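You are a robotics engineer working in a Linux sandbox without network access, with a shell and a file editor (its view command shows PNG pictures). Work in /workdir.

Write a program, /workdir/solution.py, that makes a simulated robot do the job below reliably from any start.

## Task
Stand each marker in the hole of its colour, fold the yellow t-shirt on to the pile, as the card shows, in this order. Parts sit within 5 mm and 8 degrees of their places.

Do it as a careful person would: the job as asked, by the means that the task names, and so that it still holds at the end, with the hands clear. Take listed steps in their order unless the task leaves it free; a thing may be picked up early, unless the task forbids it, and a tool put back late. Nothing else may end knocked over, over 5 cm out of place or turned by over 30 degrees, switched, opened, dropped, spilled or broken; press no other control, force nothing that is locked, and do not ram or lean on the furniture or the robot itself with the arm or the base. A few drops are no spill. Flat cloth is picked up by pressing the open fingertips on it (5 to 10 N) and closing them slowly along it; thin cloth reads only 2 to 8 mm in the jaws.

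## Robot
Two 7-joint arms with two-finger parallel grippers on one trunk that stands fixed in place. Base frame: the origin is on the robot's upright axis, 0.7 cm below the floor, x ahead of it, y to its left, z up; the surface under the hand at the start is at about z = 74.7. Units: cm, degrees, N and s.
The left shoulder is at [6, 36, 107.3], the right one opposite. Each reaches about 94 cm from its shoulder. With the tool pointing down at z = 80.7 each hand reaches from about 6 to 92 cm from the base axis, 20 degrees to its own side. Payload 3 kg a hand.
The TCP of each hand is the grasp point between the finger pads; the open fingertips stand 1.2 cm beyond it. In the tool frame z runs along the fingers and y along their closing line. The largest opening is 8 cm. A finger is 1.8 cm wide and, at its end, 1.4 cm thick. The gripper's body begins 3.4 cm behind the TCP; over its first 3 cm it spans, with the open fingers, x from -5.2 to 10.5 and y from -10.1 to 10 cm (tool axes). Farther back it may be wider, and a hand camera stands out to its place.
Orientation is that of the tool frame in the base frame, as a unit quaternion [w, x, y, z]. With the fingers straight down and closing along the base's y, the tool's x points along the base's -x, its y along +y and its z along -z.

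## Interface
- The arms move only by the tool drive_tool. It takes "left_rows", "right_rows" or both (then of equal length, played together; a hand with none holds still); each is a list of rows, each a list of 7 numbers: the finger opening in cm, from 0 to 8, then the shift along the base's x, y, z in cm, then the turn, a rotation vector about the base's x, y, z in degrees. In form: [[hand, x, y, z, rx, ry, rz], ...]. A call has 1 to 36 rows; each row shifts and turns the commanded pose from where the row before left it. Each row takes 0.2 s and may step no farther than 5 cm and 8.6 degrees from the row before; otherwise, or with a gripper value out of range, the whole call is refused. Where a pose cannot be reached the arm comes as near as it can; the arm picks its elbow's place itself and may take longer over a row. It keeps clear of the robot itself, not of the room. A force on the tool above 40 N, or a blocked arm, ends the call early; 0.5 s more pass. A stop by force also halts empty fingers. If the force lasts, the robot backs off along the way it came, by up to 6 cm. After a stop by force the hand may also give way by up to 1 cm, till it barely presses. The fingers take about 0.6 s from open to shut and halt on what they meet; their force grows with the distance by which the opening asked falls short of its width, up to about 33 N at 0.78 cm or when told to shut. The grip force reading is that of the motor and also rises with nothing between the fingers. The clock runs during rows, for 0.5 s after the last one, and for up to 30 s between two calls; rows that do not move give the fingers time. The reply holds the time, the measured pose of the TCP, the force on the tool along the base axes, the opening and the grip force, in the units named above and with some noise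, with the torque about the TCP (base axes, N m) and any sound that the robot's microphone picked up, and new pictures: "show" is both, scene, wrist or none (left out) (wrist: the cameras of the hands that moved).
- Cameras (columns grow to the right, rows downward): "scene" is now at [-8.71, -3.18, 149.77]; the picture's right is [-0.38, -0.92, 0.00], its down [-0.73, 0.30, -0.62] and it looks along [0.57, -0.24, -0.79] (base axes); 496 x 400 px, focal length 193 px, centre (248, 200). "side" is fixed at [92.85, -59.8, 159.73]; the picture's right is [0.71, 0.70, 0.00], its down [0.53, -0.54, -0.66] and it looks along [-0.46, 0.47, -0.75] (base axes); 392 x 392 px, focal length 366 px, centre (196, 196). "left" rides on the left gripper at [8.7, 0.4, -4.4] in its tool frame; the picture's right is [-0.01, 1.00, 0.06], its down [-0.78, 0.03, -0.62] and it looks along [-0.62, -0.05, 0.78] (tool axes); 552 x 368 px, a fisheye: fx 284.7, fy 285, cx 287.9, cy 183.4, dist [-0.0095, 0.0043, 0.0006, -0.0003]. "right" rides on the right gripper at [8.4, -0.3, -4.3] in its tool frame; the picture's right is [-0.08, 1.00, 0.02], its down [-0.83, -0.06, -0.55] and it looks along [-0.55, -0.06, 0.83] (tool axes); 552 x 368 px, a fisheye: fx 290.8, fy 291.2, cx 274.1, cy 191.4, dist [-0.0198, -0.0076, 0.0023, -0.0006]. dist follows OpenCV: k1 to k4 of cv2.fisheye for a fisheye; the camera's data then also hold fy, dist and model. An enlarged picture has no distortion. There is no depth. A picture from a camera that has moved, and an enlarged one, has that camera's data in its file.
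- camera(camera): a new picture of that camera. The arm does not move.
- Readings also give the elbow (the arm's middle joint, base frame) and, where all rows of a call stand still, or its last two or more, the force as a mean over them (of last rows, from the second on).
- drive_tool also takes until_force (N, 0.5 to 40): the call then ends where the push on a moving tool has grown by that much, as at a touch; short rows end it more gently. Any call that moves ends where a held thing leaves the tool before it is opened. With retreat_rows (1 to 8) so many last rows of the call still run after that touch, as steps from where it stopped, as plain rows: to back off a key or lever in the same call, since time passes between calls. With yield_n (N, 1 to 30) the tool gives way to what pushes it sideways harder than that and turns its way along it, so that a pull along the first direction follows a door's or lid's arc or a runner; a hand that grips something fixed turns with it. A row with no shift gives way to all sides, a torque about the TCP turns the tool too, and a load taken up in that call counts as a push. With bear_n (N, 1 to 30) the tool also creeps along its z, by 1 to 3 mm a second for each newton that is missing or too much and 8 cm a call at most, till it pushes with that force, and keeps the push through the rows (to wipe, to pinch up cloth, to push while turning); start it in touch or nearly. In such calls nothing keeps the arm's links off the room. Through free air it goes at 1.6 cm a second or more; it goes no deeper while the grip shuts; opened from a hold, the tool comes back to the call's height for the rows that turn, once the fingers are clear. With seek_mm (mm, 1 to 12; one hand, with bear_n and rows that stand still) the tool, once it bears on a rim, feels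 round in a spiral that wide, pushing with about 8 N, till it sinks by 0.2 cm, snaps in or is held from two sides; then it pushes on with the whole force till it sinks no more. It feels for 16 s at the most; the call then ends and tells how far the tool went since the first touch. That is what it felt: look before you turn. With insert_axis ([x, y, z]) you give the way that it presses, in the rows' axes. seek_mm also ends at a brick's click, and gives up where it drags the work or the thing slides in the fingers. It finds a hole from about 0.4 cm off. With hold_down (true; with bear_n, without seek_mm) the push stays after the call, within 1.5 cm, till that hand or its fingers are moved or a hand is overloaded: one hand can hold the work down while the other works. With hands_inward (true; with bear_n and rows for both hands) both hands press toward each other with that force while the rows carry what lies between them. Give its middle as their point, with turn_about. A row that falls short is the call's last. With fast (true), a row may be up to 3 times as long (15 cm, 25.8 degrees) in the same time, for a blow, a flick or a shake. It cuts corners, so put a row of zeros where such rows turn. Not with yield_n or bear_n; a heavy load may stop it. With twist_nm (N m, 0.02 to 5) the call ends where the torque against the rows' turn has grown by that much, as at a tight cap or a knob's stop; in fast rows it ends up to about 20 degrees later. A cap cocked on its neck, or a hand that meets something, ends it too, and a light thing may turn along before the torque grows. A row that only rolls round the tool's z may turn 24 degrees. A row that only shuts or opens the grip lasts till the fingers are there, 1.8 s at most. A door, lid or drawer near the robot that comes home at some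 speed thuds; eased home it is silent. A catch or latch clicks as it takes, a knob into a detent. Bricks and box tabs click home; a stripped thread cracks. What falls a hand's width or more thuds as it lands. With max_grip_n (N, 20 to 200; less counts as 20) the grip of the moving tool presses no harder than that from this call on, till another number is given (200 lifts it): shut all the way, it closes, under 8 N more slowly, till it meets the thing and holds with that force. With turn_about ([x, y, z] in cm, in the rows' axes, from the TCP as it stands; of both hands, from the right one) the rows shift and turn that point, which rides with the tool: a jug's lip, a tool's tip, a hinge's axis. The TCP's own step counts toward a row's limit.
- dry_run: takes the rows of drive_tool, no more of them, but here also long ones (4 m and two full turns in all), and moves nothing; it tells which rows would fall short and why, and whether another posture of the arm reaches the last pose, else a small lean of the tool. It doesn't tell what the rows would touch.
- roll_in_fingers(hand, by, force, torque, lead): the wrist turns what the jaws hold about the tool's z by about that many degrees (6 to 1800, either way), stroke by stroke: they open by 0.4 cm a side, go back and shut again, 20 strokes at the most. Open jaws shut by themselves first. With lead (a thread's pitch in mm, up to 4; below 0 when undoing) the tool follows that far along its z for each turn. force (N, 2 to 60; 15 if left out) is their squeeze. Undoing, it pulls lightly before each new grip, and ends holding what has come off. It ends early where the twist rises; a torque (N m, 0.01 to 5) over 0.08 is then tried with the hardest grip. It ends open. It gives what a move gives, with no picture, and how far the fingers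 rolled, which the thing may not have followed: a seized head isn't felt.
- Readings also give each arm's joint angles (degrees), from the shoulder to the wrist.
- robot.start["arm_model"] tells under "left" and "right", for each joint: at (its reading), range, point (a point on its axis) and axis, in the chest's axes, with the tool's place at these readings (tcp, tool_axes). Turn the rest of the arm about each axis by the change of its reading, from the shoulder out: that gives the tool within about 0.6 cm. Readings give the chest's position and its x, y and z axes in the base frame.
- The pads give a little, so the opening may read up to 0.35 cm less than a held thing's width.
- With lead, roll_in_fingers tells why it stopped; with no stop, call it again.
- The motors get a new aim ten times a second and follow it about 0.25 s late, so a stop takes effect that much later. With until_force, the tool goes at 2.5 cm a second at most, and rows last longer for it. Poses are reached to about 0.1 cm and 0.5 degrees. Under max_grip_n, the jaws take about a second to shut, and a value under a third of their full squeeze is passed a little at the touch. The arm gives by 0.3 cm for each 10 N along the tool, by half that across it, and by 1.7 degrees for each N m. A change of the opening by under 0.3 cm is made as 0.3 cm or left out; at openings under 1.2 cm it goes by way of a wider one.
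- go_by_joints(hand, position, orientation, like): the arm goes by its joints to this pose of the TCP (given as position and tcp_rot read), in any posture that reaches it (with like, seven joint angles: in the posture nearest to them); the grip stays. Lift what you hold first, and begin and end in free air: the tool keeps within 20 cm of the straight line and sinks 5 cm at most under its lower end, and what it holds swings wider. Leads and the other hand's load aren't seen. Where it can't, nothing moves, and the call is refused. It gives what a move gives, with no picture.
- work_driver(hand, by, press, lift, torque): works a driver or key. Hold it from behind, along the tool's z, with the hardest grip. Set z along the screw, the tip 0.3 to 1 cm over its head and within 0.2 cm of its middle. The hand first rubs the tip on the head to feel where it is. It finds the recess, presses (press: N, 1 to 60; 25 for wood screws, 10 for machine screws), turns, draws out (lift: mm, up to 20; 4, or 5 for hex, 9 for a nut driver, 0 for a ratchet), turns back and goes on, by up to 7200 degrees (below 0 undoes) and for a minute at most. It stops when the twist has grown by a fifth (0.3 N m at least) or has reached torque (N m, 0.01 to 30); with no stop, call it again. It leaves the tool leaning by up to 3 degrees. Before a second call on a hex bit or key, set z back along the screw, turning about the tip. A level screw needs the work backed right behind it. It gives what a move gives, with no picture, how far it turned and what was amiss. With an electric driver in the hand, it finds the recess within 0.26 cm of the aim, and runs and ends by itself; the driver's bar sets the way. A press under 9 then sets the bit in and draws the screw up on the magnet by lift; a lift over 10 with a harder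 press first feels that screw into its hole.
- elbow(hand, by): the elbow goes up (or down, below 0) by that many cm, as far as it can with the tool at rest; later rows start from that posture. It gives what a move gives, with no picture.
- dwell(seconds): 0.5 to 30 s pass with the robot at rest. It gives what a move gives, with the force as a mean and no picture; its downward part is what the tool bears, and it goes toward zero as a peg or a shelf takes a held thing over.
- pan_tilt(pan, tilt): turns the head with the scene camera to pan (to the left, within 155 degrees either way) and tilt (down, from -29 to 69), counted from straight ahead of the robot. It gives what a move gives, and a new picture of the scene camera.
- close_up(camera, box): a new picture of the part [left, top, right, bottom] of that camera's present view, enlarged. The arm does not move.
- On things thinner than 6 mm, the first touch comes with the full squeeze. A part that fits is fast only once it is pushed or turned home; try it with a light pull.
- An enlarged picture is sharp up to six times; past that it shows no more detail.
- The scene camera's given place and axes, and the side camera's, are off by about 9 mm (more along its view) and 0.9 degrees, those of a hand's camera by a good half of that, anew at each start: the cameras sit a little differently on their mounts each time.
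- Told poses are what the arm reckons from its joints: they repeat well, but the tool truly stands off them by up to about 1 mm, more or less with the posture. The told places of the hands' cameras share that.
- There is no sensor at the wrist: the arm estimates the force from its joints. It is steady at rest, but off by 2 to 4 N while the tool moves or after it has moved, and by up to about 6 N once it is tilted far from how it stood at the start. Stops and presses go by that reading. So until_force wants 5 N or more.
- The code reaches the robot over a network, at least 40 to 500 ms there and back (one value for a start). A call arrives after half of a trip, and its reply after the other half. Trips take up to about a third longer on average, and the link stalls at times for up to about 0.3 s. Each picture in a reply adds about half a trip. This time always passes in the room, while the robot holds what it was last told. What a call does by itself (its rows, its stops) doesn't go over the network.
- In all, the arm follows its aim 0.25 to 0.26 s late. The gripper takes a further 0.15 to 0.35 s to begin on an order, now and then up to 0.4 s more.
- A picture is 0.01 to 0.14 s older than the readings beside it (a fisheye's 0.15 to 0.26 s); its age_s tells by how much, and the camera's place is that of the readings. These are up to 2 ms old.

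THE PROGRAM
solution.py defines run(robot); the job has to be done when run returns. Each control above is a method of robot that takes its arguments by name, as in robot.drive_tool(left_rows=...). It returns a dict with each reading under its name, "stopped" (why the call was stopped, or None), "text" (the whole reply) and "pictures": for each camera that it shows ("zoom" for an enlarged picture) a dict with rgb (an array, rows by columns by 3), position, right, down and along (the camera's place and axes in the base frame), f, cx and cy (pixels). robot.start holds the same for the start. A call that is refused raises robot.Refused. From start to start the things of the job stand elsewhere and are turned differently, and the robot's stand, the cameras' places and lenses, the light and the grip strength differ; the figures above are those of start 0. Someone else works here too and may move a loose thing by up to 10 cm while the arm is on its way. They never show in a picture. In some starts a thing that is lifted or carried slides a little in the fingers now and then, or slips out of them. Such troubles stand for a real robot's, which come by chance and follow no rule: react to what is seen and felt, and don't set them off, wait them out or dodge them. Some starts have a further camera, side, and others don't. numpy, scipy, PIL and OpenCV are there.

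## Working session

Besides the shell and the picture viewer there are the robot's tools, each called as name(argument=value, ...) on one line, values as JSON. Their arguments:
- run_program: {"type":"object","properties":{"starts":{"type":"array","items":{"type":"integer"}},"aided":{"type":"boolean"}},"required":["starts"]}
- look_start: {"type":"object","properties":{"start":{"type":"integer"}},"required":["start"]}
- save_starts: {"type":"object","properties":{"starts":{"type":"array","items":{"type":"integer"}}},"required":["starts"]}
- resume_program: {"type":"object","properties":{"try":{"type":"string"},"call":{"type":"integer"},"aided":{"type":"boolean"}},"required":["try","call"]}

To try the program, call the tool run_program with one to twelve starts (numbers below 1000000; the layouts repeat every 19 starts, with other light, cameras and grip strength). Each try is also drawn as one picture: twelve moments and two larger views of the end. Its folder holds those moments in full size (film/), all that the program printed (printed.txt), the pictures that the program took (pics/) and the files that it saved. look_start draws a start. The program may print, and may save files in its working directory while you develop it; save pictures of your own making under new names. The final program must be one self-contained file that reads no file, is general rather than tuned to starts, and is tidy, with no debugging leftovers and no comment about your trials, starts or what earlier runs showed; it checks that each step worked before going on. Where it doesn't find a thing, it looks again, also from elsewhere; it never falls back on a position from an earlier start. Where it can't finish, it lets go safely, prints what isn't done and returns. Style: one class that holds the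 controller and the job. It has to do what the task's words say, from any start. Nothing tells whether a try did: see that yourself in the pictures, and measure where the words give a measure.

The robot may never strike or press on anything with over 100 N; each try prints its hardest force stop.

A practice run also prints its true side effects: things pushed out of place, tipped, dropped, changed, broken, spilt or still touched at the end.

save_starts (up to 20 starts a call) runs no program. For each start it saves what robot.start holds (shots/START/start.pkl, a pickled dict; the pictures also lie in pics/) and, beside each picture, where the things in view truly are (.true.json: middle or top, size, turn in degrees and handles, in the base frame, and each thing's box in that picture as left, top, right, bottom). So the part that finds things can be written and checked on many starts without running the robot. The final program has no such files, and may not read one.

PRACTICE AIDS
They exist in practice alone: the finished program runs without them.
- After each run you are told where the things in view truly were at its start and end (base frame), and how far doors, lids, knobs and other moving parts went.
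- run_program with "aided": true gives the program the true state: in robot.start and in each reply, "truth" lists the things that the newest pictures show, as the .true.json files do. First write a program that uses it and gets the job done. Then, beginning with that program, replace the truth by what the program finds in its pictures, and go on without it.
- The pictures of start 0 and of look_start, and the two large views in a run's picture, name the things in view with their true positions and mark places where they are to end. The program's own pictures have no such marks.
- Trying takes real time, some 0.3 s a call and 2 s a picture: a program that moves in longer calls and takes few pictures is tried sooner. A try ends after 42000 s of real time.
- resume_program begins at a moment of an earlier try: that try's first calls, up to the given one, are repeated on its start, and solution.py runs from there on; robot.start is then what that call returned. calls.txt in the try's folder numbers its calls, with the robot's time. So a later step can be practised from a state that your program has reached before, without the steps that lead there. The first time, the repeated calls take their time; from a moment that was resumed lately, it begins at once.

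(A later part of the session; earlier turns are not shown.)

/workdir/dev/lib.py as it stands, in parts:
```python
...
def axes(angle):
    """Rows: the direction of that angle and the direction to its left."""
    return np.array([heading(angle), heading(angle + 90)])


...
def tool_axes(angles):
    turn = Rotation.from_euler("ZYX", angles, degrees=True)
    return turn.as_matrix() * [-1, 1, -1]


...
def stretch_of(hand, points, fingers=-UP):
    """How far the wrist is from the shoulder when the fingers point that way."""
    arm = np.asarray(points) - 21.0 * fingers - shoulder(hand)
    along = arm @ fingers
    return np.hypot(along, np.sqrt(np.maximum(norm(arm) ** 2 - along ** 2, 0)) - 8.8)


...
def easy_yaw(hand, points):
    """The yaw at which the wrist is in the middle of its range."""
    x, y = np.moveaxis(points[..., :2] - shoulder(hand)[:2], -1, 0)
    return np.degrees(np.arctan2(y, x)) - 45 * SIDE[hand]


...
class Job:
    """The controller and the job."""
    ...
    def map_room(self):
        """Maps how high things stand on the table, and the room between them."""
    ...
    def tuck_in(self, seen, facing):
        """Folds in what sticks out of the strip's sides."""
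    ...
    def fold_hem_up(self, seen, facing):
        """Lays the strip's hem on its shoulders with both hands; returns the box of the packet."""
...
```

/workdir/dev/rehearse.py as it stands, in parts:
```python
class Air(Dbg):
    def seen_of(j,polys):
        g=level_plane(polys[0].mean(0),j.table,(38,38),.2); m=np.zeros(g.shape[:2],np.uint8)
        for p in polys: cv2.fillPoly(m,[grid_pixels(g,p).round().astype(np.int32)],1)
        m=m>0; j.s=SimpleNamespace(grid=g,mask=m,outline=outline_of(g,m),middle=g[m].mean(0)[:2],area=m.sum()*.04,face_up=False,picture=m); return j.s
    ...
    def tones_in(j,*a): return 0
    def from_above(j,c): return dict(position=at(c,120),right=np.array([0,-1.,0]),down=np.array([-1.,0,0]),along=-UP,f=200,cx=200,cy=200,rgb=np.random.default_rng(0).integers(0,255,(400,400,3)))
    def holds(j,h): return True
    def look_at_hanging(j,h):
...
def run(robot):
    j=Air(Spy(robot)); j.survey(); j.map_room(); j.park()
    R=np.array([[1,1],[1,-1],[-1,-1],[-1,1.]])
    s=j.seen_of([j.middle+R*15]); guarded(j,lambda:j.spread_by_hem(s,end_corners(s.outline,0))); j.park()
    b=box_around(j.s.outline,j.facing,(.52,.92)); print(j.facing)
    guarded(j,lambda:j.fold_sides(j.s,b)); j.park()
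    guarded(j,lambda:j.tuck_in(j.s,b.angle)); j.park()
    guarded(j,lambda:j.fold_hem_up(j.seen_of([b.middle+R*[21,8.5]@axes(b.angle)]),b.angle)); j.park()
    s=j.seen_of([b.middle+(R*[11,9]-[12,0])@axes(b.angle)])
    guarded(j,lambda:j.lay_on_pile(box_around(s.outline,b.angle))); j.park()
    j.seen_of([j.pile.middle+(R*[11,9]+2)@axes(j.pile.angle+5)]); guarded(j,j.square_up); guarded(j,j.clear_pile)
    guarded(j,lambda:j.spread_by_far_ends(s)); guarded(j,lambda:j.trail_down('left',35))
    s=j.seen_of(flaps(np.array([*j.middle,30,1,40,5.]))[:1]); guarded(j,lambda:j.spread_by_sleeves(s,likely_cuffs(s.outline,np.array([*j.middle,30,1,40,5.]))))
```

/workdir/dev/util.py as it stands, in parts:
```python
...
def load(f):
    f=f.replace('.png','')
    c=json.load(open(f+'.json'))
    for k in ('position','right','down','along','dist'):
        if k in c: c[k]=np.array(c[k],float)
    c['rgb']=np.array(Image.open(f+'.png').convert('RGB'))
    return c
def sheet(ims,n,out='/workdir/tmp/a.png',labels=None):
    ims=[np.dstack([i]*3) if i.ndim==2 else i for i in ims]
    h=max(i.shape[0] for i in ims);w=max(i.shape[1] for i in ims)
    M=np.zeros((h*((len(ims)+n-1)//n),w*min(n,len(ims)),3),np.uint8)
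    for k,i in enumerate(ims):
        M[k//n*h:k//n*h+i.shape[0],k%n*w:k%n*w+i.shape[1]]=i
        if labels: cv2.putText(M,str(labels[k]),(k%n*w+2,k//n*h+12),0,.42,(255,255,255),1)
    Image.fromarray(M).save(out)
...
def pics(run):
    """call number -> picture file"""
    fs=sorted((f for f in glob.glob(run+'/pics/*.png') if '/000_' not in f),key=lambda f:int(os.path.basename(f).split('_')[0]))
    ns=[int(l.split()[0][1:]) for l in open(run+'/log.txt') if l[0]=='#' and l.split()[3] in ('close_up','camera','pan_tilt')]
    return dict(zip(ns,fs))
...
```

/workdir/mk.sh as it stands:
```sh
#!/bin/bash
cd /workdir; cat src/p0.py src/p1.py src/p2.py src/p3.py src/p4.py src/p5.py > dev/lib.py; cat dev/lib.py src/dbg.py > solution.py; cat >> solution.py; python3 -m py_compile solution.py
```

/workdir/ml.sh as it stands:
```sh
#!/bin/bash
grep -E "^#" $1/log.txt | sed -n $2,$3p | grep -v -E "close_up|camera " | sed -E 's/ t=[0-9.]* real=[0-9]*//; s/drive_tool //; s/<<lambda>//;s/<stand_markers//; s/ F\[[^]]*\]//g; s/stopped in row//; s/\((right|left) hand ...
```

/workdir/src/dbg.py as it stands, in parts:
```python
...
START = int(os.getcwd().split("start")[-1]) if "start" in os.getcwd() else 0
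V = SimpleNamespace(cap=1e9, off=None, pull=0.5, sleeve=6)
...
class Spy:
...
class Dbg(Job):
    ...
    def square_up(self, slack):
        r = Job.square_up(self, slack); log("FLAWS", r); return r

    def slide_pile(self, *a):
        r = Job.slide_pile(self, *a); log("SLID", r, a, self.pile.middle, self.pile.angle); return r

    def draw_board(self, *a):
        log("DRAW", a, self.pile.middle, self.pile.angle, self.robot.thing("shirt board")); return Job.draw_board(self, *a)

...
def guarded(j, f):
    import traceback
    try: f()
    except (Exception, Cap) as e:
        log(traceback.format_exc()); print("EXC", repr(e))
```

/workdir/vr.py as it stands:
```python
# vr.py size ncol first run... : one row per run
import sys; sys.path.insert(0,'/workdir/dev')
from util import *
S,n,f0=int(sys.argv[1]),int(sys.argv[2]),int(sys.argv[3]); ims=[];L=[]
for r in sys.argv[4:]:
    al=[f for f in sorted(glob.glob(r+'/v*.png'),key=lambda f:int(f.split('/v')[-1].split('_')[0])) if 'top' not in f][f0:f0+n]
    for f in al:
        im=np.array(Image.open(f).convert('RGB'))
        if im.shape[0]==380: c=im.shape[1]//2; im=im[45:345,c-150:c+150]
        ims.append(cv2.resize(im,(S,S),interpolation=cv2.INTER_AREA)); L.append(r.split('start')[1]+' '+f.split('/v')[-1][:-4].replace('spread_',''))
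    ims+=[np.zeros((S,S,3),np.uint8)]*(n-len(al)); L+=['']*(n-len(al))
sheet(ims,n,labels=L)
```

```bash
cd /workdir; python3 - <<'EOF'
p=open('dev/rehearse.py').read()
p=p.replace('def from_above(j,c):','def from_above(j,c,*a):')
p=p.replace('j.tuck_in(j.s,b.angle)','j.tuck_in(b)')
p=p.replace("guarded(j,lambda:j.fold_hem_up(j.seen_of([b.middle+R*[21,8.5]@axes(b.angle)]),b.angle))","j.seen_of([b.middle+R*[21,8.5]@axes(b.angle)]); guarded(j,lambda:j.fold_hem_up(*j.tuck_in(b)))")
p=p.replace('guarded(j,j.square_up)','guarded(j,lambda:j.square_up(0))')
p=p.replace("    def holds(j,h)","""    def slide_pile(j,m,a):
        old=j.pile.middle; j.draw_board(m,a); j.pile.middle=m; j.draw_board(old,a); j.pile_spot=m; j.map_room()
    def come_to(j,g):
        if sys._getframe(1).f_code.co_name=='draw_board': print('  draw',g['left'][[0,1,3,4]].round(),'pile',j.pile.middle.round(),round(j.pile.angle),'stretch %.0f'%stretch_of('left',g['left'][:3],tool_axes(g['left'][3:6])[:,2]),'twist %.0f'%(g['left'][3]-easy_yaw('left',g['left'])))
        return Job.come_to(j,g)
    def holds(j,h)""")
open('dev/rehearse.py','w').write(p)
EOF
./mk.sh < dev/rehearse.py; cd dev; python3 fake.py 1 5 6 7 10 13 16 17 18 2>&1 | tail -80
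```

```text
20
EXC RuntimeError('the sides of the t-shirt are not folded in')
ok 1
30
EXC RuntimeError('the sides of the t-shirt are not folded in')
  draw [  59.   61. -146.  -18.] pile [49. 54.] 34 stretch 57 twist -127
  draw [  50.   43. -146.  -18.] pile [40. 36.] 34 stretch 43 twist -110
  no pinch spread_by_far_ends {'left': 60.9}
  no pinch spread_by_far_ends {'left': 63.8}
ok 5
25
EXC RuntimeError('the sides of the t-shirt are not folded in')
  draw [  77.   54. -162.   -6.] pile [66. 50.] 18 stretch 68 twist -131
  draw [  66.   32. -162.   -6.] pile [54. 28.] 18 stretch 54 twist -113
  no pinch spread_by_far_ends {'left': 48.2}
  no pinch spread_by_far_ends {'left': 63.8}
ok 6
35
EXC RuntimeError('the sides of the t-shirt are not folded in')
  draw [  54.   48. -155.  -18.] pile [42. 43.] 25 stretch 48 twist -124
  draw [  51.   45. -155.  -18.] pile [39. 39.] 25 stretch 44 twist -121
  no pinch spread_by_far_ends {'left': 42.5}
  no pinch spread_by_far_ends {'left': 63.8}
ok 7
55
EXC RuntimeError('the sides of the t-shirt are not folded in')
  draw [  68.   38. -149.  -18.] pile [57. 31.] 31 stretch 60 twist -105
  draw [  64.   33. -149.  -18.] pile [52. 26.] 31 stretch 56 twist -101
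ok 10
65
EXC RuntimeError('the sides of the t-shirt are not folded in')
  draw [  64.   45. -153.  -18.] pile [52. 39.] 27 stretch 57 twist -117
  draw [  59.   39. -153.  -18.] pile [47. 33.] 27 stretch 51 twist -111
  no pinch spread_by_far_ends {'left': 60.9}
  no pinch spread_by_far_ends {'left': 66.0}
ok 13
55
EXC RuntimeError('the sides of the t-shirt are not folded in')
  no pinch spread_by_far_ends {'left': 66.0}
  no pinch spread_by_far_ends {'left': 66.0}
ok 16
20
EXC RuntimeError('the sides of the t-shirt are not folded in')
  draw [ 70.  52. -23.  34.] pile [57. 58.] -23 stretch 68 twist 7
  draw [ 67.  37. -23.  34.] pile [54. 42.] -23 stretch 65 twist 21
  no pinch spread_by_far_ends {'left': 66.0}
  no pinch spread_by_far_ends {'left': 66.0}
ok 17
65
EXC RuntimeError('the sides of the t-shirt are not folded in')
  draw [  72.   36. -195.  -18.] pile [59. 39.] -15 stretch 64 twist -150
  draw [  69.   34. -195.  -18.] pile [56. 37.] -15 stretch 62 twist -148
  no pinch spread_by_far_ends {'left': 60.9}
  no pinch spread_by_far_ends {'left': 60.9}
ok 18
```

```bash
cd /workdir; cat > dev/full.py <<'EOF'
def run(robot):
    V.cap = 3400
    if START % 2: V.sleeve, V.pull = 11, 2
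    j = Dbg(Spy(robot)); guarded(j, j.run)
EOF
./mk.sh < dev/full.py
```

```text
(no output)
```

run_program(starts=[45,100,101,105,107,108,110,111,112,113,114,116], aided=true)

```text
start 45: the simulator could not run this start; take another

start 100: the simulator could not run this start; take another

start 101: the program ran to its end; ended at 311 s after 183 calls; force stops 3, the hardest at 41 N; side effects: none; picture: runs/033_start101/film.png
truly, at the start (base frame, cm): fabric marker middle [48.9, -24.5, 75.6], turned 7.0 degrees; fabric marker middle [55.2, -24.5, 75.6], turned -24.0 degrees; fabric marker middle [43.5, -22.9, 75.6], turned -7.0 degrees; yellow t-shirt middle [54.6, 16.4, 77.5], its own corners (two of the hem, then the upper outer ends) [[46.7, 16.6, 74.5], [54.0, 16.9, 74.4], [58.7, 6.2, 74.4], [49.8, 24.5, 74.4]], the middle of its top edge [62.8, 13.5, 74.8], 20% lying open; marker board middle [53.0, -23.6, 74.6], turned -95.0 degrees; marker stand middle [61.8, -24.5, 76.9], turned -95.0 degrees; folded t-shirt middle [65.7, 50.2, 77.9]; folded t-shirt middle [65.9, 50.6, 75.9]
truly, at the end (base frame, cm): fabric marker middle [49.0, -24.6, 75.6], turned 7.0 degrees; fabric marker middle [57.0, -25.2, 75.6], turned -26.0 degrees; fabric marker middle [43.6, -23.0, 75.6], turned -7.0 degrees; yellow t-shirt middle [54.6, 16.4, 77.5], its own corners (two of the hem, then the upper outer ends) [[46.7, 16.6, 74.5], [54.0, 16.9, 74.4], [58.7, 6.2, 74.4], [49.8, 24.5, 74.4]], the middle of its top edge [62.8, 13.5, 74.8], 20% lying open
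Not done: the red marker does not stand in its hole; the blue marker does not stand in its hole; the green marker does not stand in its hole; the t-shirt is not folded

start 105: the simulator could not run this start; take another

start 107: the simulator could not run this start; take another

start 108: the simulator could not run this start; take another

start 110: the simulator could not run this start; take another

start 111: the simulator could not run this start; take another

start 112: the program ran to its end; ended at 508 s after 184 calls; force stops 0; side effects: none; picture: runs/033_start112/film.png
truly, at the start (base frame, cm): fabric marker middle [48.6, -16.5, 74.6], turned -164.0 degrees; fabric marker middle [53.7, -14.5, 74.6], turned 14.0 degrees; fabric marker middle [43.9, -14.2, 74.6], turned 5.0 degrees; yellow t-shirt middle [53.7, 24.0, 76.4], its own corners (two of the hem, then the upper outer ends) [[61.6, 23.6, 73.4], [54.4, 23.5, 73.4], [49.9, 34.3, 73.4], [58.3, 15.7, 73.4]], the middle of its top edge [45.6, 27.1, 73.8], 20% lying open; marker board middle [52.4, -15.6, 73.6], turned -95.0 degrees; marker stand middle [61.5, -16.3, 76.0], turned -95.0 degrees; tea towel middle [64.3, -58.1, 75.0], its own corners [[52.2, -61.0, 73.4], [61.5, -57.1, 73.4], [71.3, -65.1, 73.4], [62.7, -47.5, 73.4]], 24% lying open
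truly, at the end (base frame, cm): fabric marker middle [61.9, -11.7, 80.7], turned -6.0 degrees; fabric marker middle [61.6, -16.4, 80.7], turned -20.0 degrees; fabric marker middle [61.3, -21.0, 80.7], turned -20.0 degrees; yellow t-shirt middle [41.3, 23.5, 74.4], its own corners (two of the hem, then the upper outer ends) [[34.3, 1.0, 73.9], [54.3, 19.4, 73.4], [43.0, 50.6, 74.1], [33.9, 5.3, 74.0]], the middle of its top edge [45.8, 26.7, 75.4], 33% lying open
EXC Cap()

start 113: the simulator could not run this start; take another

start 114: the program ran to its end; ended at 564 s after 205 calls; force stops 1, the hardest at 48 N; side effects: none; picture: runs/033_start114/film.png
truly, at the start (base frame, cm): fabric marker middle [45.6, -42.6, 76.0], turned 12.0 degrees; fabric marker middle [52.1, -41.7, 76.0], turned 11.0 degrees; fabric marker middle [40.9, -42.6, 76.0], turned -3.0 degrees; yellow t-shirt middle [49.7, -5.0, 77.5], its own corners (two of the hem, then the upper outer ends) [[56.0, -6.2, 75.8], [54.6, 0.5, 74.8], [40.3, 3.1, 75.0], [59.5, -2.9, 74.8]], the middle of its top edge [50.0, -6.4, 74.9], 21% lying open; marker board middle [50.4, -41.3, 75.0], turned -82.0 degrees; marker stand middle [58.6, -40.1, 77.4], turned -82.0 degrees
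truly, at the end (base frame, cm): fabric marker middle [58.1, -35.7, 82.0], turned -7.0 degrees; fabric marker middle [58.7, -40.1, 82.0], turned -7.0 degrees; fabric marker middle [59.3, -44.6, 82.0], turned 9.0 degrees; yellow t-shirt middle [44.3, 28.2, 80.8], its own corners (two of the hem, then the upper outer ends) [[53.8, 28.1, 79.7], [50.2, 22.9, 79.9], [51.4, 30.7, 80.4], [45.1, 31.6, 80.9]], the middle of its top edge [55.9, 23.8, 79.5], 26% lying open
Done.

start 116: the simulator could not run this start; take another
```

```bash
cd /workdir; ls -d runs/03[2-9]*; for d in runs/03[2-9]*; do echo $d $(ls $d | wc -l) $(grep -E "^#" $d/log.txt 2>/dev/null | tail -1 | cut -c1-100); done; df -h /workdir /tmp | tail -2; du -sh runs; free -g | head -2
```

```text
runs/033_start100
runs/033_start101
runs/033_start105
runs/033_start107
runs/033_start108
runs/033_start110
runs/033_start111
runs/033_start112
runs/033_start113
runs/033_start114
runs/033_start116
runs/033_start45
runs/033_start100 27 #215 t=613.2 real=3411 drive_tool carry<lay_on_pile<fold_shirt l[47.45, 48.83, 103.69] F[1.8, -0.6,
runs/033_start101 7 #183 t=310.2 real=392 close_up head_picture<head_picture<head_picture_of
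runs/033_start105 24 #191 t=507.1 real=3409 close_up head_picture<head_picture<look_at_shirt
runs/033_start107 30 #255 t=630.0 real=3420 drive_tool travel<come_to<clear_pile l[60.1, 20.11, 81.62] F[0.8, -1.2, 0.3]
runs/033_start108 26 #216 t=600.6 real=3602 drive_tool draw_board<draw_board<slide_pile l[63.64, 44.53, 75.36] F[-0.5, -0
runs/033_start110 22 #200 t=519.6 real=3587 drive_tool draw_apart<spread_ends<spread_by_sleeves l[53.43, 3.98, 113.09] F[
runs/033_start111 30 #227 t=559.5 real=3446 camera hand_picture<hand_picture<from_above
runs/033_start112 23 #184 t=507.3 real=3565 close_up head_picture<head_picture<look_at_shirt
runs/033_start113 29 #234 t=657.6 real=3696 drive_tool carry<lay_on_pile<fold_shirt l[49.86, 45.72, 81.34] F[1.2, -5.0, 1
runs/033_start114 30 #205 t=563.4 real=3212 drive_tool travel<park<run l[30.02, 48.12, 119.7] F[0.0, 1.6, -0.3] gap7.99 q
runs/033_start116 24 #197 t=574.5 real=3643 drive_tool carry<lay_on_pile<fold_shirt l[41.63, 43.22, 80.92] F[1.2, -3.1, 1
runs/033_start45 30 #219 t=605.2 real=3563 drive_tool travel<come_to<pinch l[38.54, 8.47, 76.45] F[-2.4, 0.4, 18.5] gap4
/dev/vda        252G  7.0G   75G   9% /
/dev/vda        252G  7.0G   75G   9% /
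5.2G	runs
               total        used        free      shared  buff/cache   available
Mem:               3           0           3           0           0           3
```

```bash
cd /workdir; ./ml.sh runs/033_start101 27 75
```

```text
#27 feel_table<survey<attempt r[53.0,-44.74,75.54] gap2.94 
#28 travel<park<feel_table r[29.91,-48.08,119.73] gap7.97 
#32 travel<take_marker<shift_marker r[55.91,-22.69,85.0] gap7.97 
#34 take_marker<shift_marker r[55.91,-22.69,85.01] gap2.66 
#35 take_marker<shift_marker r[55.25,-24.33,78.62] gap2.66 
#36 trim<take_marker<shift_marker r[55.37,-24.35,78.94] gap2.66 
#37 take_marker<shift_marker r[55.41,-24.34,76.79] gap2.62 STOP  7  changed by as much as was asked; the commanded pose now lies on the row's line,as far along as t
#38 take_marker<shift_marker r[55.37,-24.31,76.93] gap2.66 
#39 take_marker<shift_marker r[55.65,-24.3,77.53] gap0.54 STOP  4 (right hand): the held thing left the tool; the commanded pose is now the measured one
#40 take_marker<shift_marker r[55.62,-24.3,82.51] gap2.82 
#41 travel<park<look_at_markers r[30.01,-47.93,119.99] gap8.0 
#44 travel<take_marker<shift_marker r[56.3,-22.68,85.35] gap8.0 
#46 take_marker<shift_marker r[56.3,-22.68,85.36] gap2.56 
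#47 take_marker<shift_marker r[55.69,-24.4,78.87] gap2.56 
#48 take_marker<shift_marker r[55.69,-24.39,77.21] gap2.56 STOP  6  changed by as much as was asked; the commanded pose now lies on the row's line,as far along as t
#49 take_marker<shift_marker r[55.71,-24.38,77.37] gap2.56 
#50 travel<park<look_at_markers r[29.94,-47.97,120.07] gap7.94 
#53 travel<take_marker<shift_marker r[56.21,-22.67,85.36] gap7.94 
#55 take_marker<shift_marker r[56.21,-22.67,85.37] gap2.62 
#56 take_marker<shift_marker r[55.48,-24.38,78.9] gap2.62 
#57 take_marker<shift_marker r[55.57,-24.32,76.78] gap2.62 STOP  7  changed by as much as was asked; the commanded pose now lies on the row's line,as far along as t
#58 take_marker<shift_marker r[55.53,-24.33,76.85] gap2.62 
#59 take_marker<shift_marker r[55.64,-24.35,77.52] gap0.0 STOP  6 (right hand): the held thing left the tool; the commanded pose is now the measured one
#60 take_marker<shift_marker r[55.62,-24.29,82.49] gap2.82 
#61 travel<park<look_at_markers r[30.02,-47.95,119.96] gap8.0 
#64 travel<take_marker<shift_marker r[56.39,-22.8,85.31] gap8.0 
#66 take_marker<shift_marker r[56.38,-22.8,85.31] gap2.56 
#67 take_marker<shift_marker r[55.72,-24.46,78.95] gap2.56 
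#68 take_marker<shift_marker r[55.72,-24.46,76.78] gap2.56 STOP  7  passed its limit at 40 N (the readings are from after the stop); the commanded pose is now the me
#69 take_marker<shift_marker r[55.7,-24.49,76.86] gap2.56 
#70 take_marker<shift_marker r[56.0,-24.44,77.54] gap0.26 STOP  5  passed its limit at 40 N (the readings are from after the stop); the commanded pose is now the me
#71 take_marker<shift_marker r[55.95,-24.42,82.5] gap2.75 
#72 travel<park<look_at_markers r[29.93,-48.05,120.03] gap8.0 
#75 travel<take_marker<shift_marker r[56.52,-22.97,85.3] gap8.0 
```

```bash
cd /workdir/dev; python3 - <<'EOF'
from util import *
r='../runs/033_start101'; P=pics(r)
ks=[k for k in P if k>25][:6]; print(ks)
sheet([load(P[k])['rgb'] for k in ks],3,labels=ks)
EOF
grep -E "^#(2[5-7]|3[4-9]|48) " ../runs/033_start101/log.txt | cut -c1-200; python3 -c "
import json
for s in (101,6,45,7,114,0,116,2):
  print(s,[(t['centre'],t['size'],t['foot_top_z']) for t in json.load(open(f'/workdir/shots/{s}/pics/000_scene.true.json'))['things'] if t['name']=='marker stand'])"; ls -la --time-style=full-iso ../runs/033_start1{00,05,07,08,13}/log.txt
```

```text
[29, 30, 31, 33, 42, 43]
#25 t=36.1 real=59 drive_tool travel<feel_table<survey r[52.97, -44.77, 77.05] F[-0.3, -1.3, 0.7] gap2.94 q[-19, 25, 6, 139, -9, 16, -4] 
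#26 t=39.3 real=62 drive_tool feel_table<survey<attempt r[53.01, -44.73, 75.54] F[0.6, 0.4, 1.2] gap2.94 q[-18, 28, 6, 139, -10, 14, -3] STOP stopped in row 13 (right hand): the force on the tool chan
#27 t=41.3 real=65 drive_tool feel_table<survey<attempt r[53.0, -44.74, 75.54] F[1.5, 0.5, 5.3] gap2.94 q[-18, 28, 5, 139, -10, 14, -3] 
#34 t=52.2 real=80 drive_tool take_marker<shift_marker<stand_markers r[55.91, -22.69, 85.01] F[-0.6, -0.5, 0.6] gap2.66 q[-1, 17, 15, 134, -9, 30, -44] 
#35 t=53.8 real=81 drive_tool take_marker<shift_marker<stand_markers r[55.25, -24.33, 78.62] F[0.3, -0.2, 0.6] gap2.66 q[0, 26, 11, 134, -14, 21, -43] 
#36 t=54.9 real=82 drive_tool trim<take_marker<shift_marker r[55.37, -24.35, 78.94] F[0.9, 0.1, 0.4] gap2.66 q[0, 25, 12, 134, -13, 21, -44] 
#37 t=57.1 real=85 drive_tool take_marker<shift_marker<stand_markers r[55.41, -24.34, 76.79] F[-0.2, -0.1, 2.5] gap2.62 q[1, 28, 10, 134, -14, 19, -42] STOP stopped in row 7 (right hand): the force on
#38 t=57.9 real=86 drive_tool take_marker<shift_marker<stand_markers r[55.37, -24.31, 76.93] F[1.3, -0.4, 1.1] gap2.66 q[1, 28, 10, 134, -14, 19, -43] 
#39 t=60.1 real=90 drive_tool take_marker<shift_marker<stand_markers r[55.65, -24.3, 77.53] F[-1.2, 0.2, -0.1] gap0.54 q[0, 28, 11, 134, -14, 20, -43] STOP stopped in row 4 (right hand): the held thin
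#48 t=76.7 real=111 drive_tool take_marker<shift_marker<stand_markers r[55.69, -24.39, 77.21] F[0.2, 0.0, -0.4] gap2.56 q[-1, 28, 12, 133, -16, 20, -41] STOP stopped in row 6 (right hand): the force o
101 [([61.8, -24.5, 76.9], [14.0, 5.0, 4.1], [74.9, 79.0])]
6 [([61.8, -24.5, 76.9], [14.0, 5.0, 4.1], [74.9, 79.0])]
45 [([61.9, -30.6, 77.3], [15.1, 5.5, 4.4], [75.1, 79.5])]
7 [([61.9, -30.6, 77.3], [15.1, 5.5, 4.4], [75.1, 79.5])]
114 [([58.6, -40.1, 77.4], [14.4, 5.2, 4.2], [75.3, 79.5])]
0 [([58.6, -40.1, 77.4], [14.4, 5.2, 4.2], [75.3, 79.5])]
116 [([58.3, -27.0, 76.3], [14.3, 5.2, 4.2], [74.2, 78.3])]
2 [([58.3, -27.0, 76.3], [14.3, 5.2, 4.2], [74.2, 78.3])]
-rw-r--r-- 1 agent agent 39242 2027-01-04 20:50:20.120910636 +0000 ../runs/033_start100/log.txt
-rw-r--r-- 1 agent agent 32502 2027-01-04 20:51:35.800913828 +0000 ../runs/033_start105/log.txt
-rw-r--r-- 1 agent agent 47652 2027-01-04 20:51:40.200914014 +0000 ../runs/033_start107/log.txt
-rw-r--r-- 1 agent agent 38803 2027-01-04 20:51:37.948913919 +0000 ../runs/033_start108/log.txt
-rw-r--r-- 1 agent agent 44754 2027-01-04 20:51:24.362274178 +0000 ../runs/033_start113/log.txt
```

View /workdir/tmp/a.png

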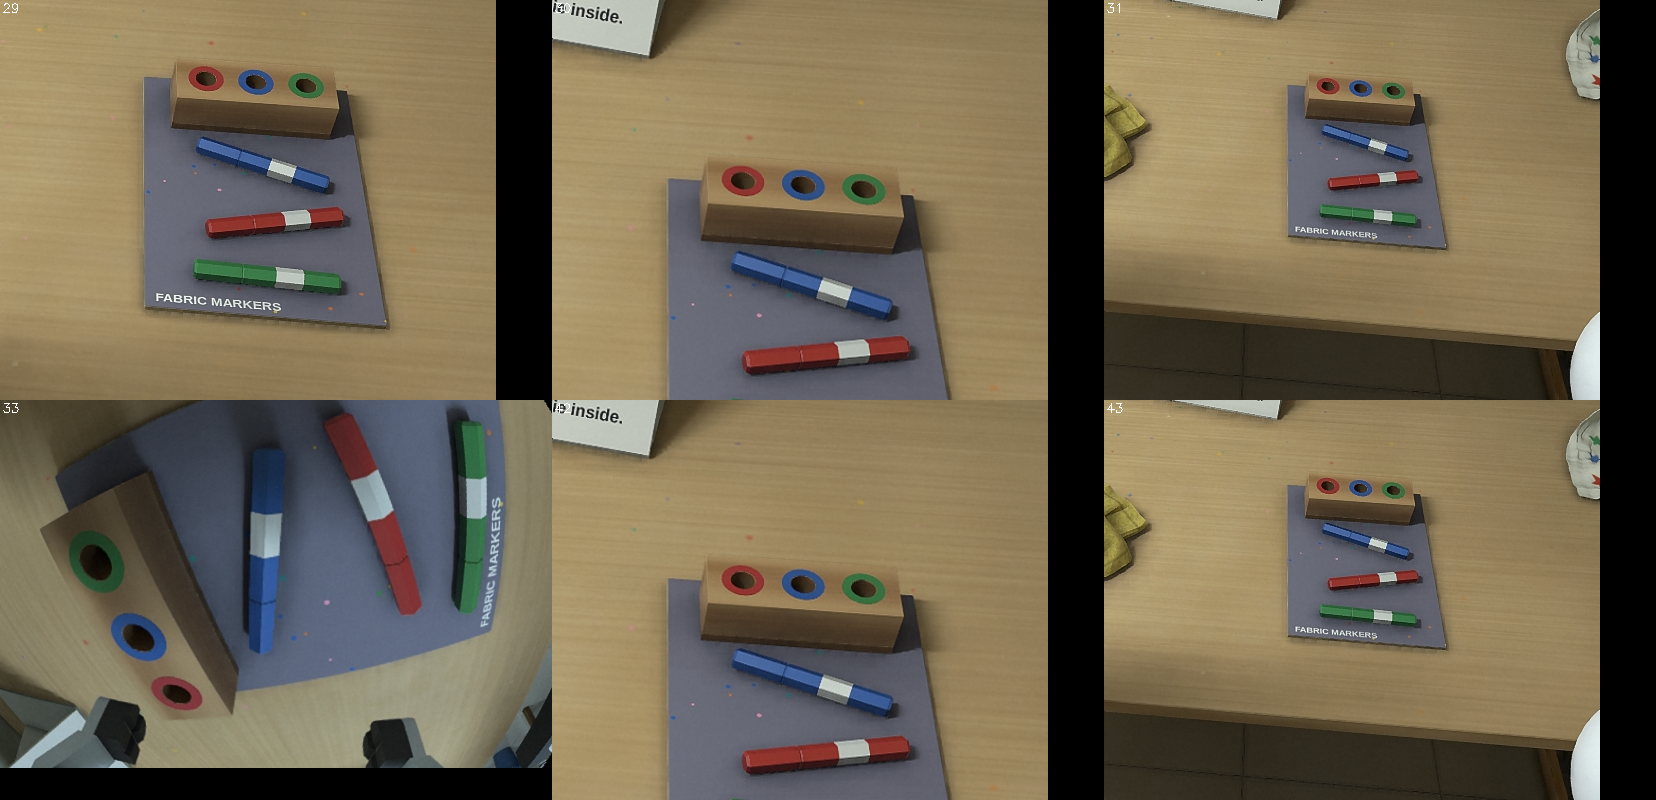

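```bash
cd /workdir; for r in 031_start82 026_start44 033_start116 033_start114 033_start45 025_start40; do echo == $r; ./ml.sh runs/$r 27 42 q | cut -c1-150; done; grep -H "passed its limit" runs/033*/log.txt | grep -v TEXT | cut -c1-200
```

```text
== 031_start82
#27 travel<park<feel_table r[29.95,-47.99,119.77] gap7.99 q[-24,-54,-1,144,-1,89,-26] 
#31 travel<take_marker<shift_marker r[56.06,-22.7,85.12] gap7.99 q[1,17,13,134,-8,30,-46] 
#33 take_marker<shift_marker r[56.06,-22.7,85.13] gap2.59 q[1,17,13,134,-8,30,-46] 
#34 take_marker<shift_marker r[55.11,-24.29,78.72] gap2.59 q[2,25,10,135,-12,21,-44] 
#35 trim<take_marker<shift_marker r[55.14,-24.37,78.99] gap2.59 q[2,25,10,135,-12,21,-44] 
#36 take_marker<shift_marker r[55.2,-24.36,76.39] gap2.59 q[3,29,8,134,-13,18,-43] 
#37 take_marker<shift_marker r[55.22,-24.36,76.35] gap1.44 q[3,29,8,134,-13,18,-43] 
#38 take_marker<shift_marker r[55.15,-24.34,79.34] gap1.44 q[2,24,10,135,-11,22,-44] 
#39 shift_marker<attempt r[45.44,-38.76,76.97] gap1.44 q[0,18,-2,155,6,7,22] 
#40 shift_marker<attempt r[45.42,-38.77,75.89] gap1.44 q[-1,20,-2,154,6,5,21] 
#41 shift_marker<attempt r[45.43,-38.78,75.88] gap2.95 q[-1,20,-2,154,6,5,21] 
#42 travel<park<look_at_markers r[30.06,-48.07,120.05] gap7.99 q[-4,-55,-14,143,-11,91,-12] 
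== 026_start44
== 033_start116
#30 travel<take_marker<shift_marker r[52.94,-30.71,84.33] gap8.0 q[-5,13,10,143,-5,25,84] 
#32 take_marker<shift_marker r[52.94,-30.72,84.33] gap2.58 q[-5,13,10,143,-5,25,84] 
#33 take_marker<shift_marker r[52.25,-28.87,77.93] gap2.58 q[0,23,7,142,-10,16,89] 
#34 trim<take_marker<shift_marker r[52.26,-29.05,78.19] gap2.58 q[0,22,7,142,-10,16,89] 
#35 take_marker<shift_marker r[52.25,-29.04,76.08] gap2.58 q[1,26,5,141,-10,13,90] STOP  7  changed by as much as was asked; the commanded pose now li
#36 take_marker<shift_marker r[52.24,-29.04,76.23] gap2.58 q[1,26,6,141,-10,13,90] 
#37 take_marker<shift_marker r[52.31,-29.07,76.29] gap1.27 q[1,25,6,141,-10,14,90] 
#38 take_marker<shift_marker r[52.25,-29.0,79.24] gap1.27 q[0,20,8,142,-8,17,89] 
#39 shift_marker<attempt r[42.22,-46.03,76.1] gap1.24 q[-43,21,17,154,-45,8,-132] 
#40 shift_marker<attempt r[42.25,-46.01,75.77] gap1.24 q[-42,22,16,154,-46,7,-131] STOP  3  changed by as much as was asked; the commanded pose now li
#41 shift_marker<attempt r[42.25,-46.01,75.76] gap2.94 q[-42,22,16,154,-46,7,-131] 
#42 travel<park<look_at_markers r[30.07,-47.88,120.08] gap7.75 q[-84,-68,31,141,29,102,-65] 
== 033_start114
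#30 travel<take_marker<shift_marker r[52.6,-43.74,85.44] gap7.99 q[-28,11,18,143,-7,27,74] 
#32 take_marker<shift_marker r[52.6,-43.74,85.45] gap2.61 q[-28,11,18,143,-7,27,74] 
#33 take_marker<shift_marker r[52.08,-41.92,79.04] gap2.61 q[-25,21,14,142,-16,18,84] 
#34 trim<take_marker<shift_marker r[52.06,-42.06,79.29] gap2.61 q[-24,21,14,143,-17,18,84] 
#35 take_marker<shift_marker r[52.04,-41.97,76.72] gap2.61 q[-21,25,11,141,-19,15,86] 
#36 take_marker<shift_marker r[52.03,-41.99,76.72] gap1.51 q[-21,25,11,141,-19,15,86] 
#37 take_marker<shift_marker r[52.14,-42.06,79.71] gap1.49 q[-24,20,14,143,-16,19,84] 
#38 shift_marker<attempt r[48.42,-58.86,77.16] gap1.42 q[-74,34,38,135,-51,27,-142] 
#39 shift_marker<attempt r[48.4,-58.85,76.36] gap1.42 q[-72,35,37,134,-52,26,-142] 
#40 shift_marker<attempt r[48.39,-58.84,76.22] gap3.02 q[-72,35,37,134,-52,26,-142] 
#41 travel<park<look_at_markers r[30.13,-47.96,120.08] gap7.99 q[-146,69,148,141,-30,103,14] 
#42 go_by_joints unwind<park<look_at_markers r[29.97,-47.97,119.98] gap7.99 q[-26,-54,-1,144,0,90,-26] 
== 033_start45
#30 travel<take_marker<shift_marker r[54.95,-32.61,85.23] gap7.99 q[-15,14,18,139,-10,28,82] 
#32 take_marker<shift_marker r[54.95,-32.62,85.23] gap2.63 q[-15,14,18,139,-10,28,82] 
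#33 take_marker<shift_marker r[54.25,-30.95,78.86] gap2.63 q[-10,23,13,139,-16,20,90] 
#34 trim<take_marker<shift_marker r[54.25,-30.97,79.07] gap2.63 q[-10,23,14,139,-16,20,89] 
#35 take_marker<shift_marker r[54.23,-31.04,76.49] gap2.63 q[-8,27,11,138,-18,17,90] 
#36 take_marker<shift_marker r[54.23,-31.04,76.49] gap1.59 q[-8,27,11,138,-18,17,90] 
#37 take_marker<shift_marker r[54.19,-30.97,79.5] gap1.59 q[-10,22,14,139,-15,20,88] 
#38 shift_marker<attempt r[51.39,-48.25,77.04] gap1.59 q[-62,33,39,137,-53,25,-128] 
#39 shift_marker<attempt r[51.34,-48.3,76.01] gap1.59 q[-60,34,37,136,-55,24,-127] 
#40 shift_marker<attempt r[51.35,-48.3,76.02] gap3.0 q[-60,34,37,136,-55,24,-127] 
#41 travel<park<look_at_markers r[30.08,-47.8,120.07] gap7.99 q[-143,71,148,141,-32,105,16] 
#42 go_by_joints unwind<park<look_at_markers r[30.01,-47.96,119.99] gap7.99 q[-26,-53,0,144,-1,90,-26] 
== 025_start40
#29 travel<take_marker<shift_marker r[52.7,-30.77,84.39] gap8.0 q[-18,13,23,143,-12,25,88] 
#31 take_marker<shift_marker r[52.07,-28.88,77.92] gap2.63 q[-10,23,15,141,-21,17,98] 
#32 trim<take_marker<shift_marker r[52.23,-28.95,78.3] gap2.63 q[-11,23,16,141,-20,18,97] 
#33 take_marker<shift_marker r[52.27,-28.95,76.11] gap2.63 q[-9,27,14,140,-24,15,100] STOP  6  changed by as much as was asked; the commanded pose now
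#34 take_marker<shift_marker r[52.27,-28.95,76.34] gap2.63 q[-10,26,14,140,-24,16,100] 
#35 take_marker<shift_marker r[52.31,-28.93,76.83] gap0.94 q[-10,26,14,140,-23,16,100] STOP  3  passed its limit at 44 N (the readings are from after 
#36 take_marker<shift_marker r[52.17,-28.93,81.66] gap2.79 q[-14,17,20,143,-16,21,94] 
#37 travel<park<look_at_markers r[29.89,-48.04,119.83] gap8.0 q[-13,-54,-8,144,-7,90,-18] 
#40 travel<take_marker<shift_marker r[52.67,-30.88,84.42] gap8.0 q[-18,13,23,143,-12,26,88] 
#42 take_marker<shift_marker r[52.15,-28.94,78.03] gap2.6 q[-11,23,16,141,-21,18,98] 
runs/033_start101/log.txt:#68 t=111.3 real=154 drive_tool take_marker<shift_marker<stand_markers r[55.72, -24.46, 76.78] F[0.0, 0.1, 0.7] gap2.56 q[-2, 29, 13, 133, -19, 19, -39] STOP stopped in row 7
runs/033_start101/log.txt:#70 t=114.4 real=159 drive_tool take_marker<shift_marker<stand_markers r[56.0, -24.44, 77.54] F[-0.5, -0.2, -1.3] gap0.26 q[-3, 28, 13, 133, -18, 20, -40] STOP stopped in row
runs/033_start101/log.txt:#179 t=304.6 real=385 drive_tool take_marker<shift_marker<stand_markers r[57.08, -24.85, 77.5] F[-0.6, -0.1, 3.3] gap0.06 q[-15, 32, 24, 130, -31, 24, -29] STOP stopped in ro
runs/033_start114/log.txt:#162 t=412.9 real=2124 drive_tool gather<pinch<pinch l[40.03, 16.61, 76.18] F[0.3, 0.0, 2.3] gap2.97 q[22, 20, 4, 155, -17, 5, -74] r[25.77, -2.59, 76.04] F[0.3, -0.6, 5.8] g
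runs/033_start45/log.txt:#148 t=329.6 real=1747 drive_tool travel<come_to<pinch l[31.65, 15.28, 76.15] F[-2.4, -0.1, 0.6] gap3.29 q[27, 16, 7, 158, -44, 17, -16] r[59.9, -4.87, 76.01] F[-1.4, 0.9, 2.0
runs/033_start45/log.txt:#210 t=581.2 real=3503 drive_tool draw_board<draw_board<slide_pile l[54.07, 48.42, 76.59] F[-2.5, 2.6, -0.8] gap7.99 q[-30, 32, 15, 123, -7, 44, -166] STOP stopped in row 5 (lgrep: runs/026_start44/log.txt: No such file or directory
```

```bash
cd /workdir; grep -H "passed its limit" runs/033*{114,45}/log.txt | grep -v TEXT | sed -E 's/ t=[0-9.]* real=[0-9]*//; s/drive_tool //; s/, /,/g; s/STOP stopped in row//; s/the force on the tool passed its limit at//; s/\(the readings.*//; s/runs.//; s/.log.txt//'; grep -A4 -E "^#(148|209) " runs/033_start45/log.txt | cut -c1-330; grep -A3 -E "^#16[12] " runs/033_start114/log.txt | cut -c1-330; grep -E "^(SLID|DRAW|FLAWS|PUT_DOWN|edges)" runs/033*/log.txt | cut -c9-330; python3 vr.py 110 18 0 runs/033_start{45,100,105,107,108,110,111,112,113,114,116}
```

```text
033_start114:#162 gather<pinch<pinch l[40.03,16.61,76.18] F[0.3,0.0,2.3] gap2.97 q[22,20,4,155,-17,5,-74] r[25.77,-2.59,76.04] F[0.3,-0.6,5.8] gap3.01 q[40,21,12,153,-37,8,23]  1 (right hand):  48 N 
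033_start45:#148 travel<come_to<pinch l[31.65,15.28,76.15] F[-2.4,-0.1,0.6] gap3.29 q[27,16,7,158,-44,17,-16] r[59.9,-4.87,76.01] F[-1.4,0.9,2.0] gap3.4 q[13,43,17,108,-22,33,-120]  30 (left hand):  53 N 
033_start45:#210 draw_board<draw_board<slide_pile l[54.07,48.42,76.59] F[-2.5,2.6,-0.8] gap7.99 q[-30,32,15,123,-7,44,-166]  5 (left hand):  40 N 
#148 t=329.6 real=1747 drive_tool travel<come_to<pinch l[31.65, 15.28, 76.15] F[-2.4, -0.1, 0.6] gap3.29 q[27, 16, 7, 158, -44, 17, -16] r[59.9, -4.87, 76.01] F[-1.4, 0.9, 2.0] gap3.4 q[13, 43, 17, 108, -22, 33, -120] STOP stopped in row 30 (left hand): the force on the tool passed its limit at 53 N (the readings are from after 
   TEXT left joints allow a turn about the tool's z of: [210.0, -210.0] | right joints allow a turn about the tool's z of: [280.0, -110.0] | stops so far: 1, the hardest at 53 N | stopped in row 30 (left hand): the force on the tool passed its limit at 53 N (the readings are from after the stop); the commanded pose is now the me
#149 t=339.7 real=1917 drive_tool gather<pinch<pinch l[31.69, 15.28, 76.09] F[-2.9, 1.1, 11.9] gap0.41 q[27, 16, 7, 158, -45, 16, -15] r[59.94, -4.81, 75.97] F[-1.2, -0.8, 6.0] gap0.44 q[13, 43, 17, 108, -22, 33, -119] 
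pinch True {'left': array([ 31.67,  15.3 ,  76.17, -93.21,  12.  ,   0.  ,   3.4 ]), 'right': array([ 59.78,  -4.74,  76.01, 163.44,   0.  ,   0.  ,   3.4 ])} [0.41, 0.44]
#150 t=344.0 real=1996 drive_tool carry<hang_up<spread_by_sleeves l[49.38, 21.05, 114.19] F[-3.2, 1.3, -0.6] gap0.41 q[23, -18, -3, 127, -1, 71, -70] r[49.34, -13.81, 114.13] F[-1.2, -0.8, 0.7] gap0.44 q[5, -14, 21, 122, 5, 71, -67] 
--
#209 t=579.4 real=3494 drive_tool draw_board<draw_board<slide_pile l[54.09, 48.47, 76.58] F[-1.2, 1.6, 1.6] gap7.99 q[-30, 32, 14, 123, -7, 44, -166] STOP stopped in row 10 (left hand): the force on the tool changed by as much as was asked; the commanded pose now lies on the row's line, as far along as t
#210 t=581.2 real=3503 drive_tool draw_board<draw_board<slide_pile l[54.07, 48.42, 76.59] F[-2.5, 2.6, -0.8] gap7.99 q[-30, 32, 15, 123, -7, 44, -166] STOP stopped in row 5 (left hand): the force on the tool passed its limit at 40 N (the readings are from after the stop); the commanded pose is now the mea
   TEXT left joints allow a turn about the tool's z of: [70.0, -330.0] | stops so far: 2, the hardest at 53 N | stopped in row 5 (left hand): the force on the tool passed its limit at 40 N (the readings are from after the stop); the commanded pose is now the measured one
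#211 t=583.7 real=3516 drive_tool draw_board<draw_board<slide_pile l[50.67, 44.7, 76.5] F[0.7, 4.7, 12.4] gap7.96 q[-30, 28, 16, 132, -7, 38, -163] 
#212 t=585.5 real=3523 drive_tool draw_board<draw_board<slide_pile l[51.64, 45.12, 82.87] F[-1.2, 1.6, -2.8] gap7.99 q[-31, 20, 19, 131, -4, 47, -165] 
#161 t=412.0 real=2111 drive_tool travel<come_to<pinch l[40.04, 16.63, 76.16] F[-2.3, 0.8, 5.0] gap2.95 q[22, 20, 4, 154, -17, 5, -74] r[25.81, -2.62, 76.07] F[-1.0, -1.7, 8.1] gap2.97 q[39, 21, 12, 153, -36, 8, 22] 
#162 t=412.9 real=2124 drive_tool gather<pinch<pinch l[40.03, 16.61, 76.18] F[0.3, 0.0, 2.3] gap2.97 q[22, 20, 4, 155, -17, 5, -74] r[25.77, -2.59, 76.04] F[0.3, -0.6, 5.8] gap3.01 q[40, 21, 12, 153, -37, 8, 23] STOP stopped in row 1 (right hand): the force on the tool passed its limit at 48 N (the readings are from after the st
   TEXT left joints allow a turn about the tool's z of: [170.0, -250.0] | right joints allow a turn about the tool's z of: [170.0, -260.0] | stops so far: 1, the hardest at 48 N | stopped in row 1 (right hand): the force on the tool passed its limit at 48 N (the readings are from after the stop); the commanded pose is now the me
#163 t=414.4 real=2146 drive_tool gather<pinch<pinch l[40.03, 16.65, 76.2] F[-1.4, 0.1, 1.9] gap0.25 q[22, 20, 4, 155, -17, 5, -74] r[25.86, -2.6, 76.07] F[0.4, -1.8, 4.7] gap0.27 q[40, 21, 11, 153, -37, 8, 23] 
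pinch True {'left': array([  40.04,   16.47,   76.22, -115.48,    0.  ,    0.  ,    3.  ]), 'right': array([25.87, -2.48, 76.22, 64.52,  0.  ,  0.  ,  3.  ])} [0.25, 0.27]
_start100/log.txt:DRAW (array([40.13, 36.18]), 33.69001007080078) [48.54 54.56] 33.69001007080078 {'name': 'shirt board', 'centre': [48.4, 54.6, 73.5], 'size': [22.6, 26.0, 0.6], 'yaw': -58.0, 'tilt': 0, 'foot_top_z': [73.3, 73.8]}
_start100/log.txt:SLID True (array([40.13, 36.18]), 33.69001007080078) [40.03 36.37] 33.69001007080078
_start105/log.txt:PUT_DOWN the t-shirt slipped out of the fingers
_start107/log.txt:edges [[0.2, -1.0, -3.7], [0.0, -0.9, -6.2], [-0.5, -0.7, -5.0], [2.0, -1.2, 2.4]]
_start107/log.txt:edges [[0.0, -1.0, -3.7], [0.1, -0.8, -6.0], [-0.5, -0.7, -5.0], [1.3, -1.3, 2.0]]
_start107/log.txt:edges [[0.0, -1.0, -3.7], [0.1, -0.8, -5.8], [-0.5, -0.7, -5.0], [1.0, -1.3, 1.4]]
_start107/log.txt:FLAWS ['the t-shirt has a part that sticks out']
_start108/log.txt:DRAW (array([47.09, 32.76]), 26.56505012512207) [51.65 38.57] 26.56505012512207 {'name': 'shirt board', 'centre': [51.5, 38.7, 73.6], 'size': [20.9, 27.8, 0.6], 'yaw': -64.0, 'tilt': 0, 'foot_top_z': [73.3, 73.9]}
_start108/log.txt:SLID True (array([47.09, 32.76]), 26.56505012512207) [47.26 32.82] 26.56505012512207
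_start108/log.txt:edges [[-1.5, -2.7, -3.8], [0.7, -0.0, -2.5], [1.2, 0.9, -1.2], [-1.4, -1.9, -8.9]]
_start108/log.txt:FLAWS []
_start108/log.txt:DRAW (array([51.65, 38.57]), 26.56505012512207) [47.26 32.89] 26.565231323242188 {'name': 'shirt board', 'centre': [47.1, 33.1, 73.6], 'size': [20.9, 27.8, 0.6], 'yaw': -65.0, 'tilt': 0, 'foot_top_z': [73.3, 73.9]}
_start111/log.txt:PUT_DOWN the hands could not carry the t-shirt all the way
_start111/log.txt:DRAW (array([49.32, 47.64]), -24.943923950195312) [57.73 59.25] -24.943923950195312 {'name': 'shirt board', 'centre': [57.7, 59.3, 74.5], 'size': [19.4, 26.3, 0.6], 'yaw': -116.0, 'tilt': 0, 'foot_top_z': [74.2, 74.8]}
_start111/log.txt:SLID True (array([49.32, 47.64]), -24.943923950195312) [49.67 48.07] -24.943923950195312
_start113/log.txt:DRAW (array([55.95, 37.36]), -14.036262512207003) [58.58 39.3 ] -14.036262512207003 {'name': 'shirt board', 'centre': [58.6, 39.5, 74.2], 'size': [20.9, 28.6, 0.6], 'yaw': -106.0, 'tilt': 0, 'foot_top_z': [73.9, 74.5]}
_start113/log.txt:SLID True (array([55.95, 37.36]), -14.036262512207003) [56.07 37.6 ] -14.036262512207003
_start114/log.txt:edges [[0.1, -0.4, 5.4], [0.7, -0.6, -4.7], [0.7, 0.2, -3.8], [-0.1, -0.6, 5.7]]
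_start114/log.txt:FLAWS []
_start45/log.txt:DRAW (array([38.77, 39.11]), 24.90472984313965) [42.35 42.98] 24.90472984313965 {'name': 'shirt board', 'centre': [42.2, 43.1, 74.8], 'size': [20.6, 27.1, 0.6], 'yaw': -67.0, 'tilt': 0, 'foot_top_z': [74.5, 75.1]}
_start45/log.txt:SLID True (array([38.77, 39.11]), 24.90472984313965) [38.8  39.21] 24.90472984313965
```

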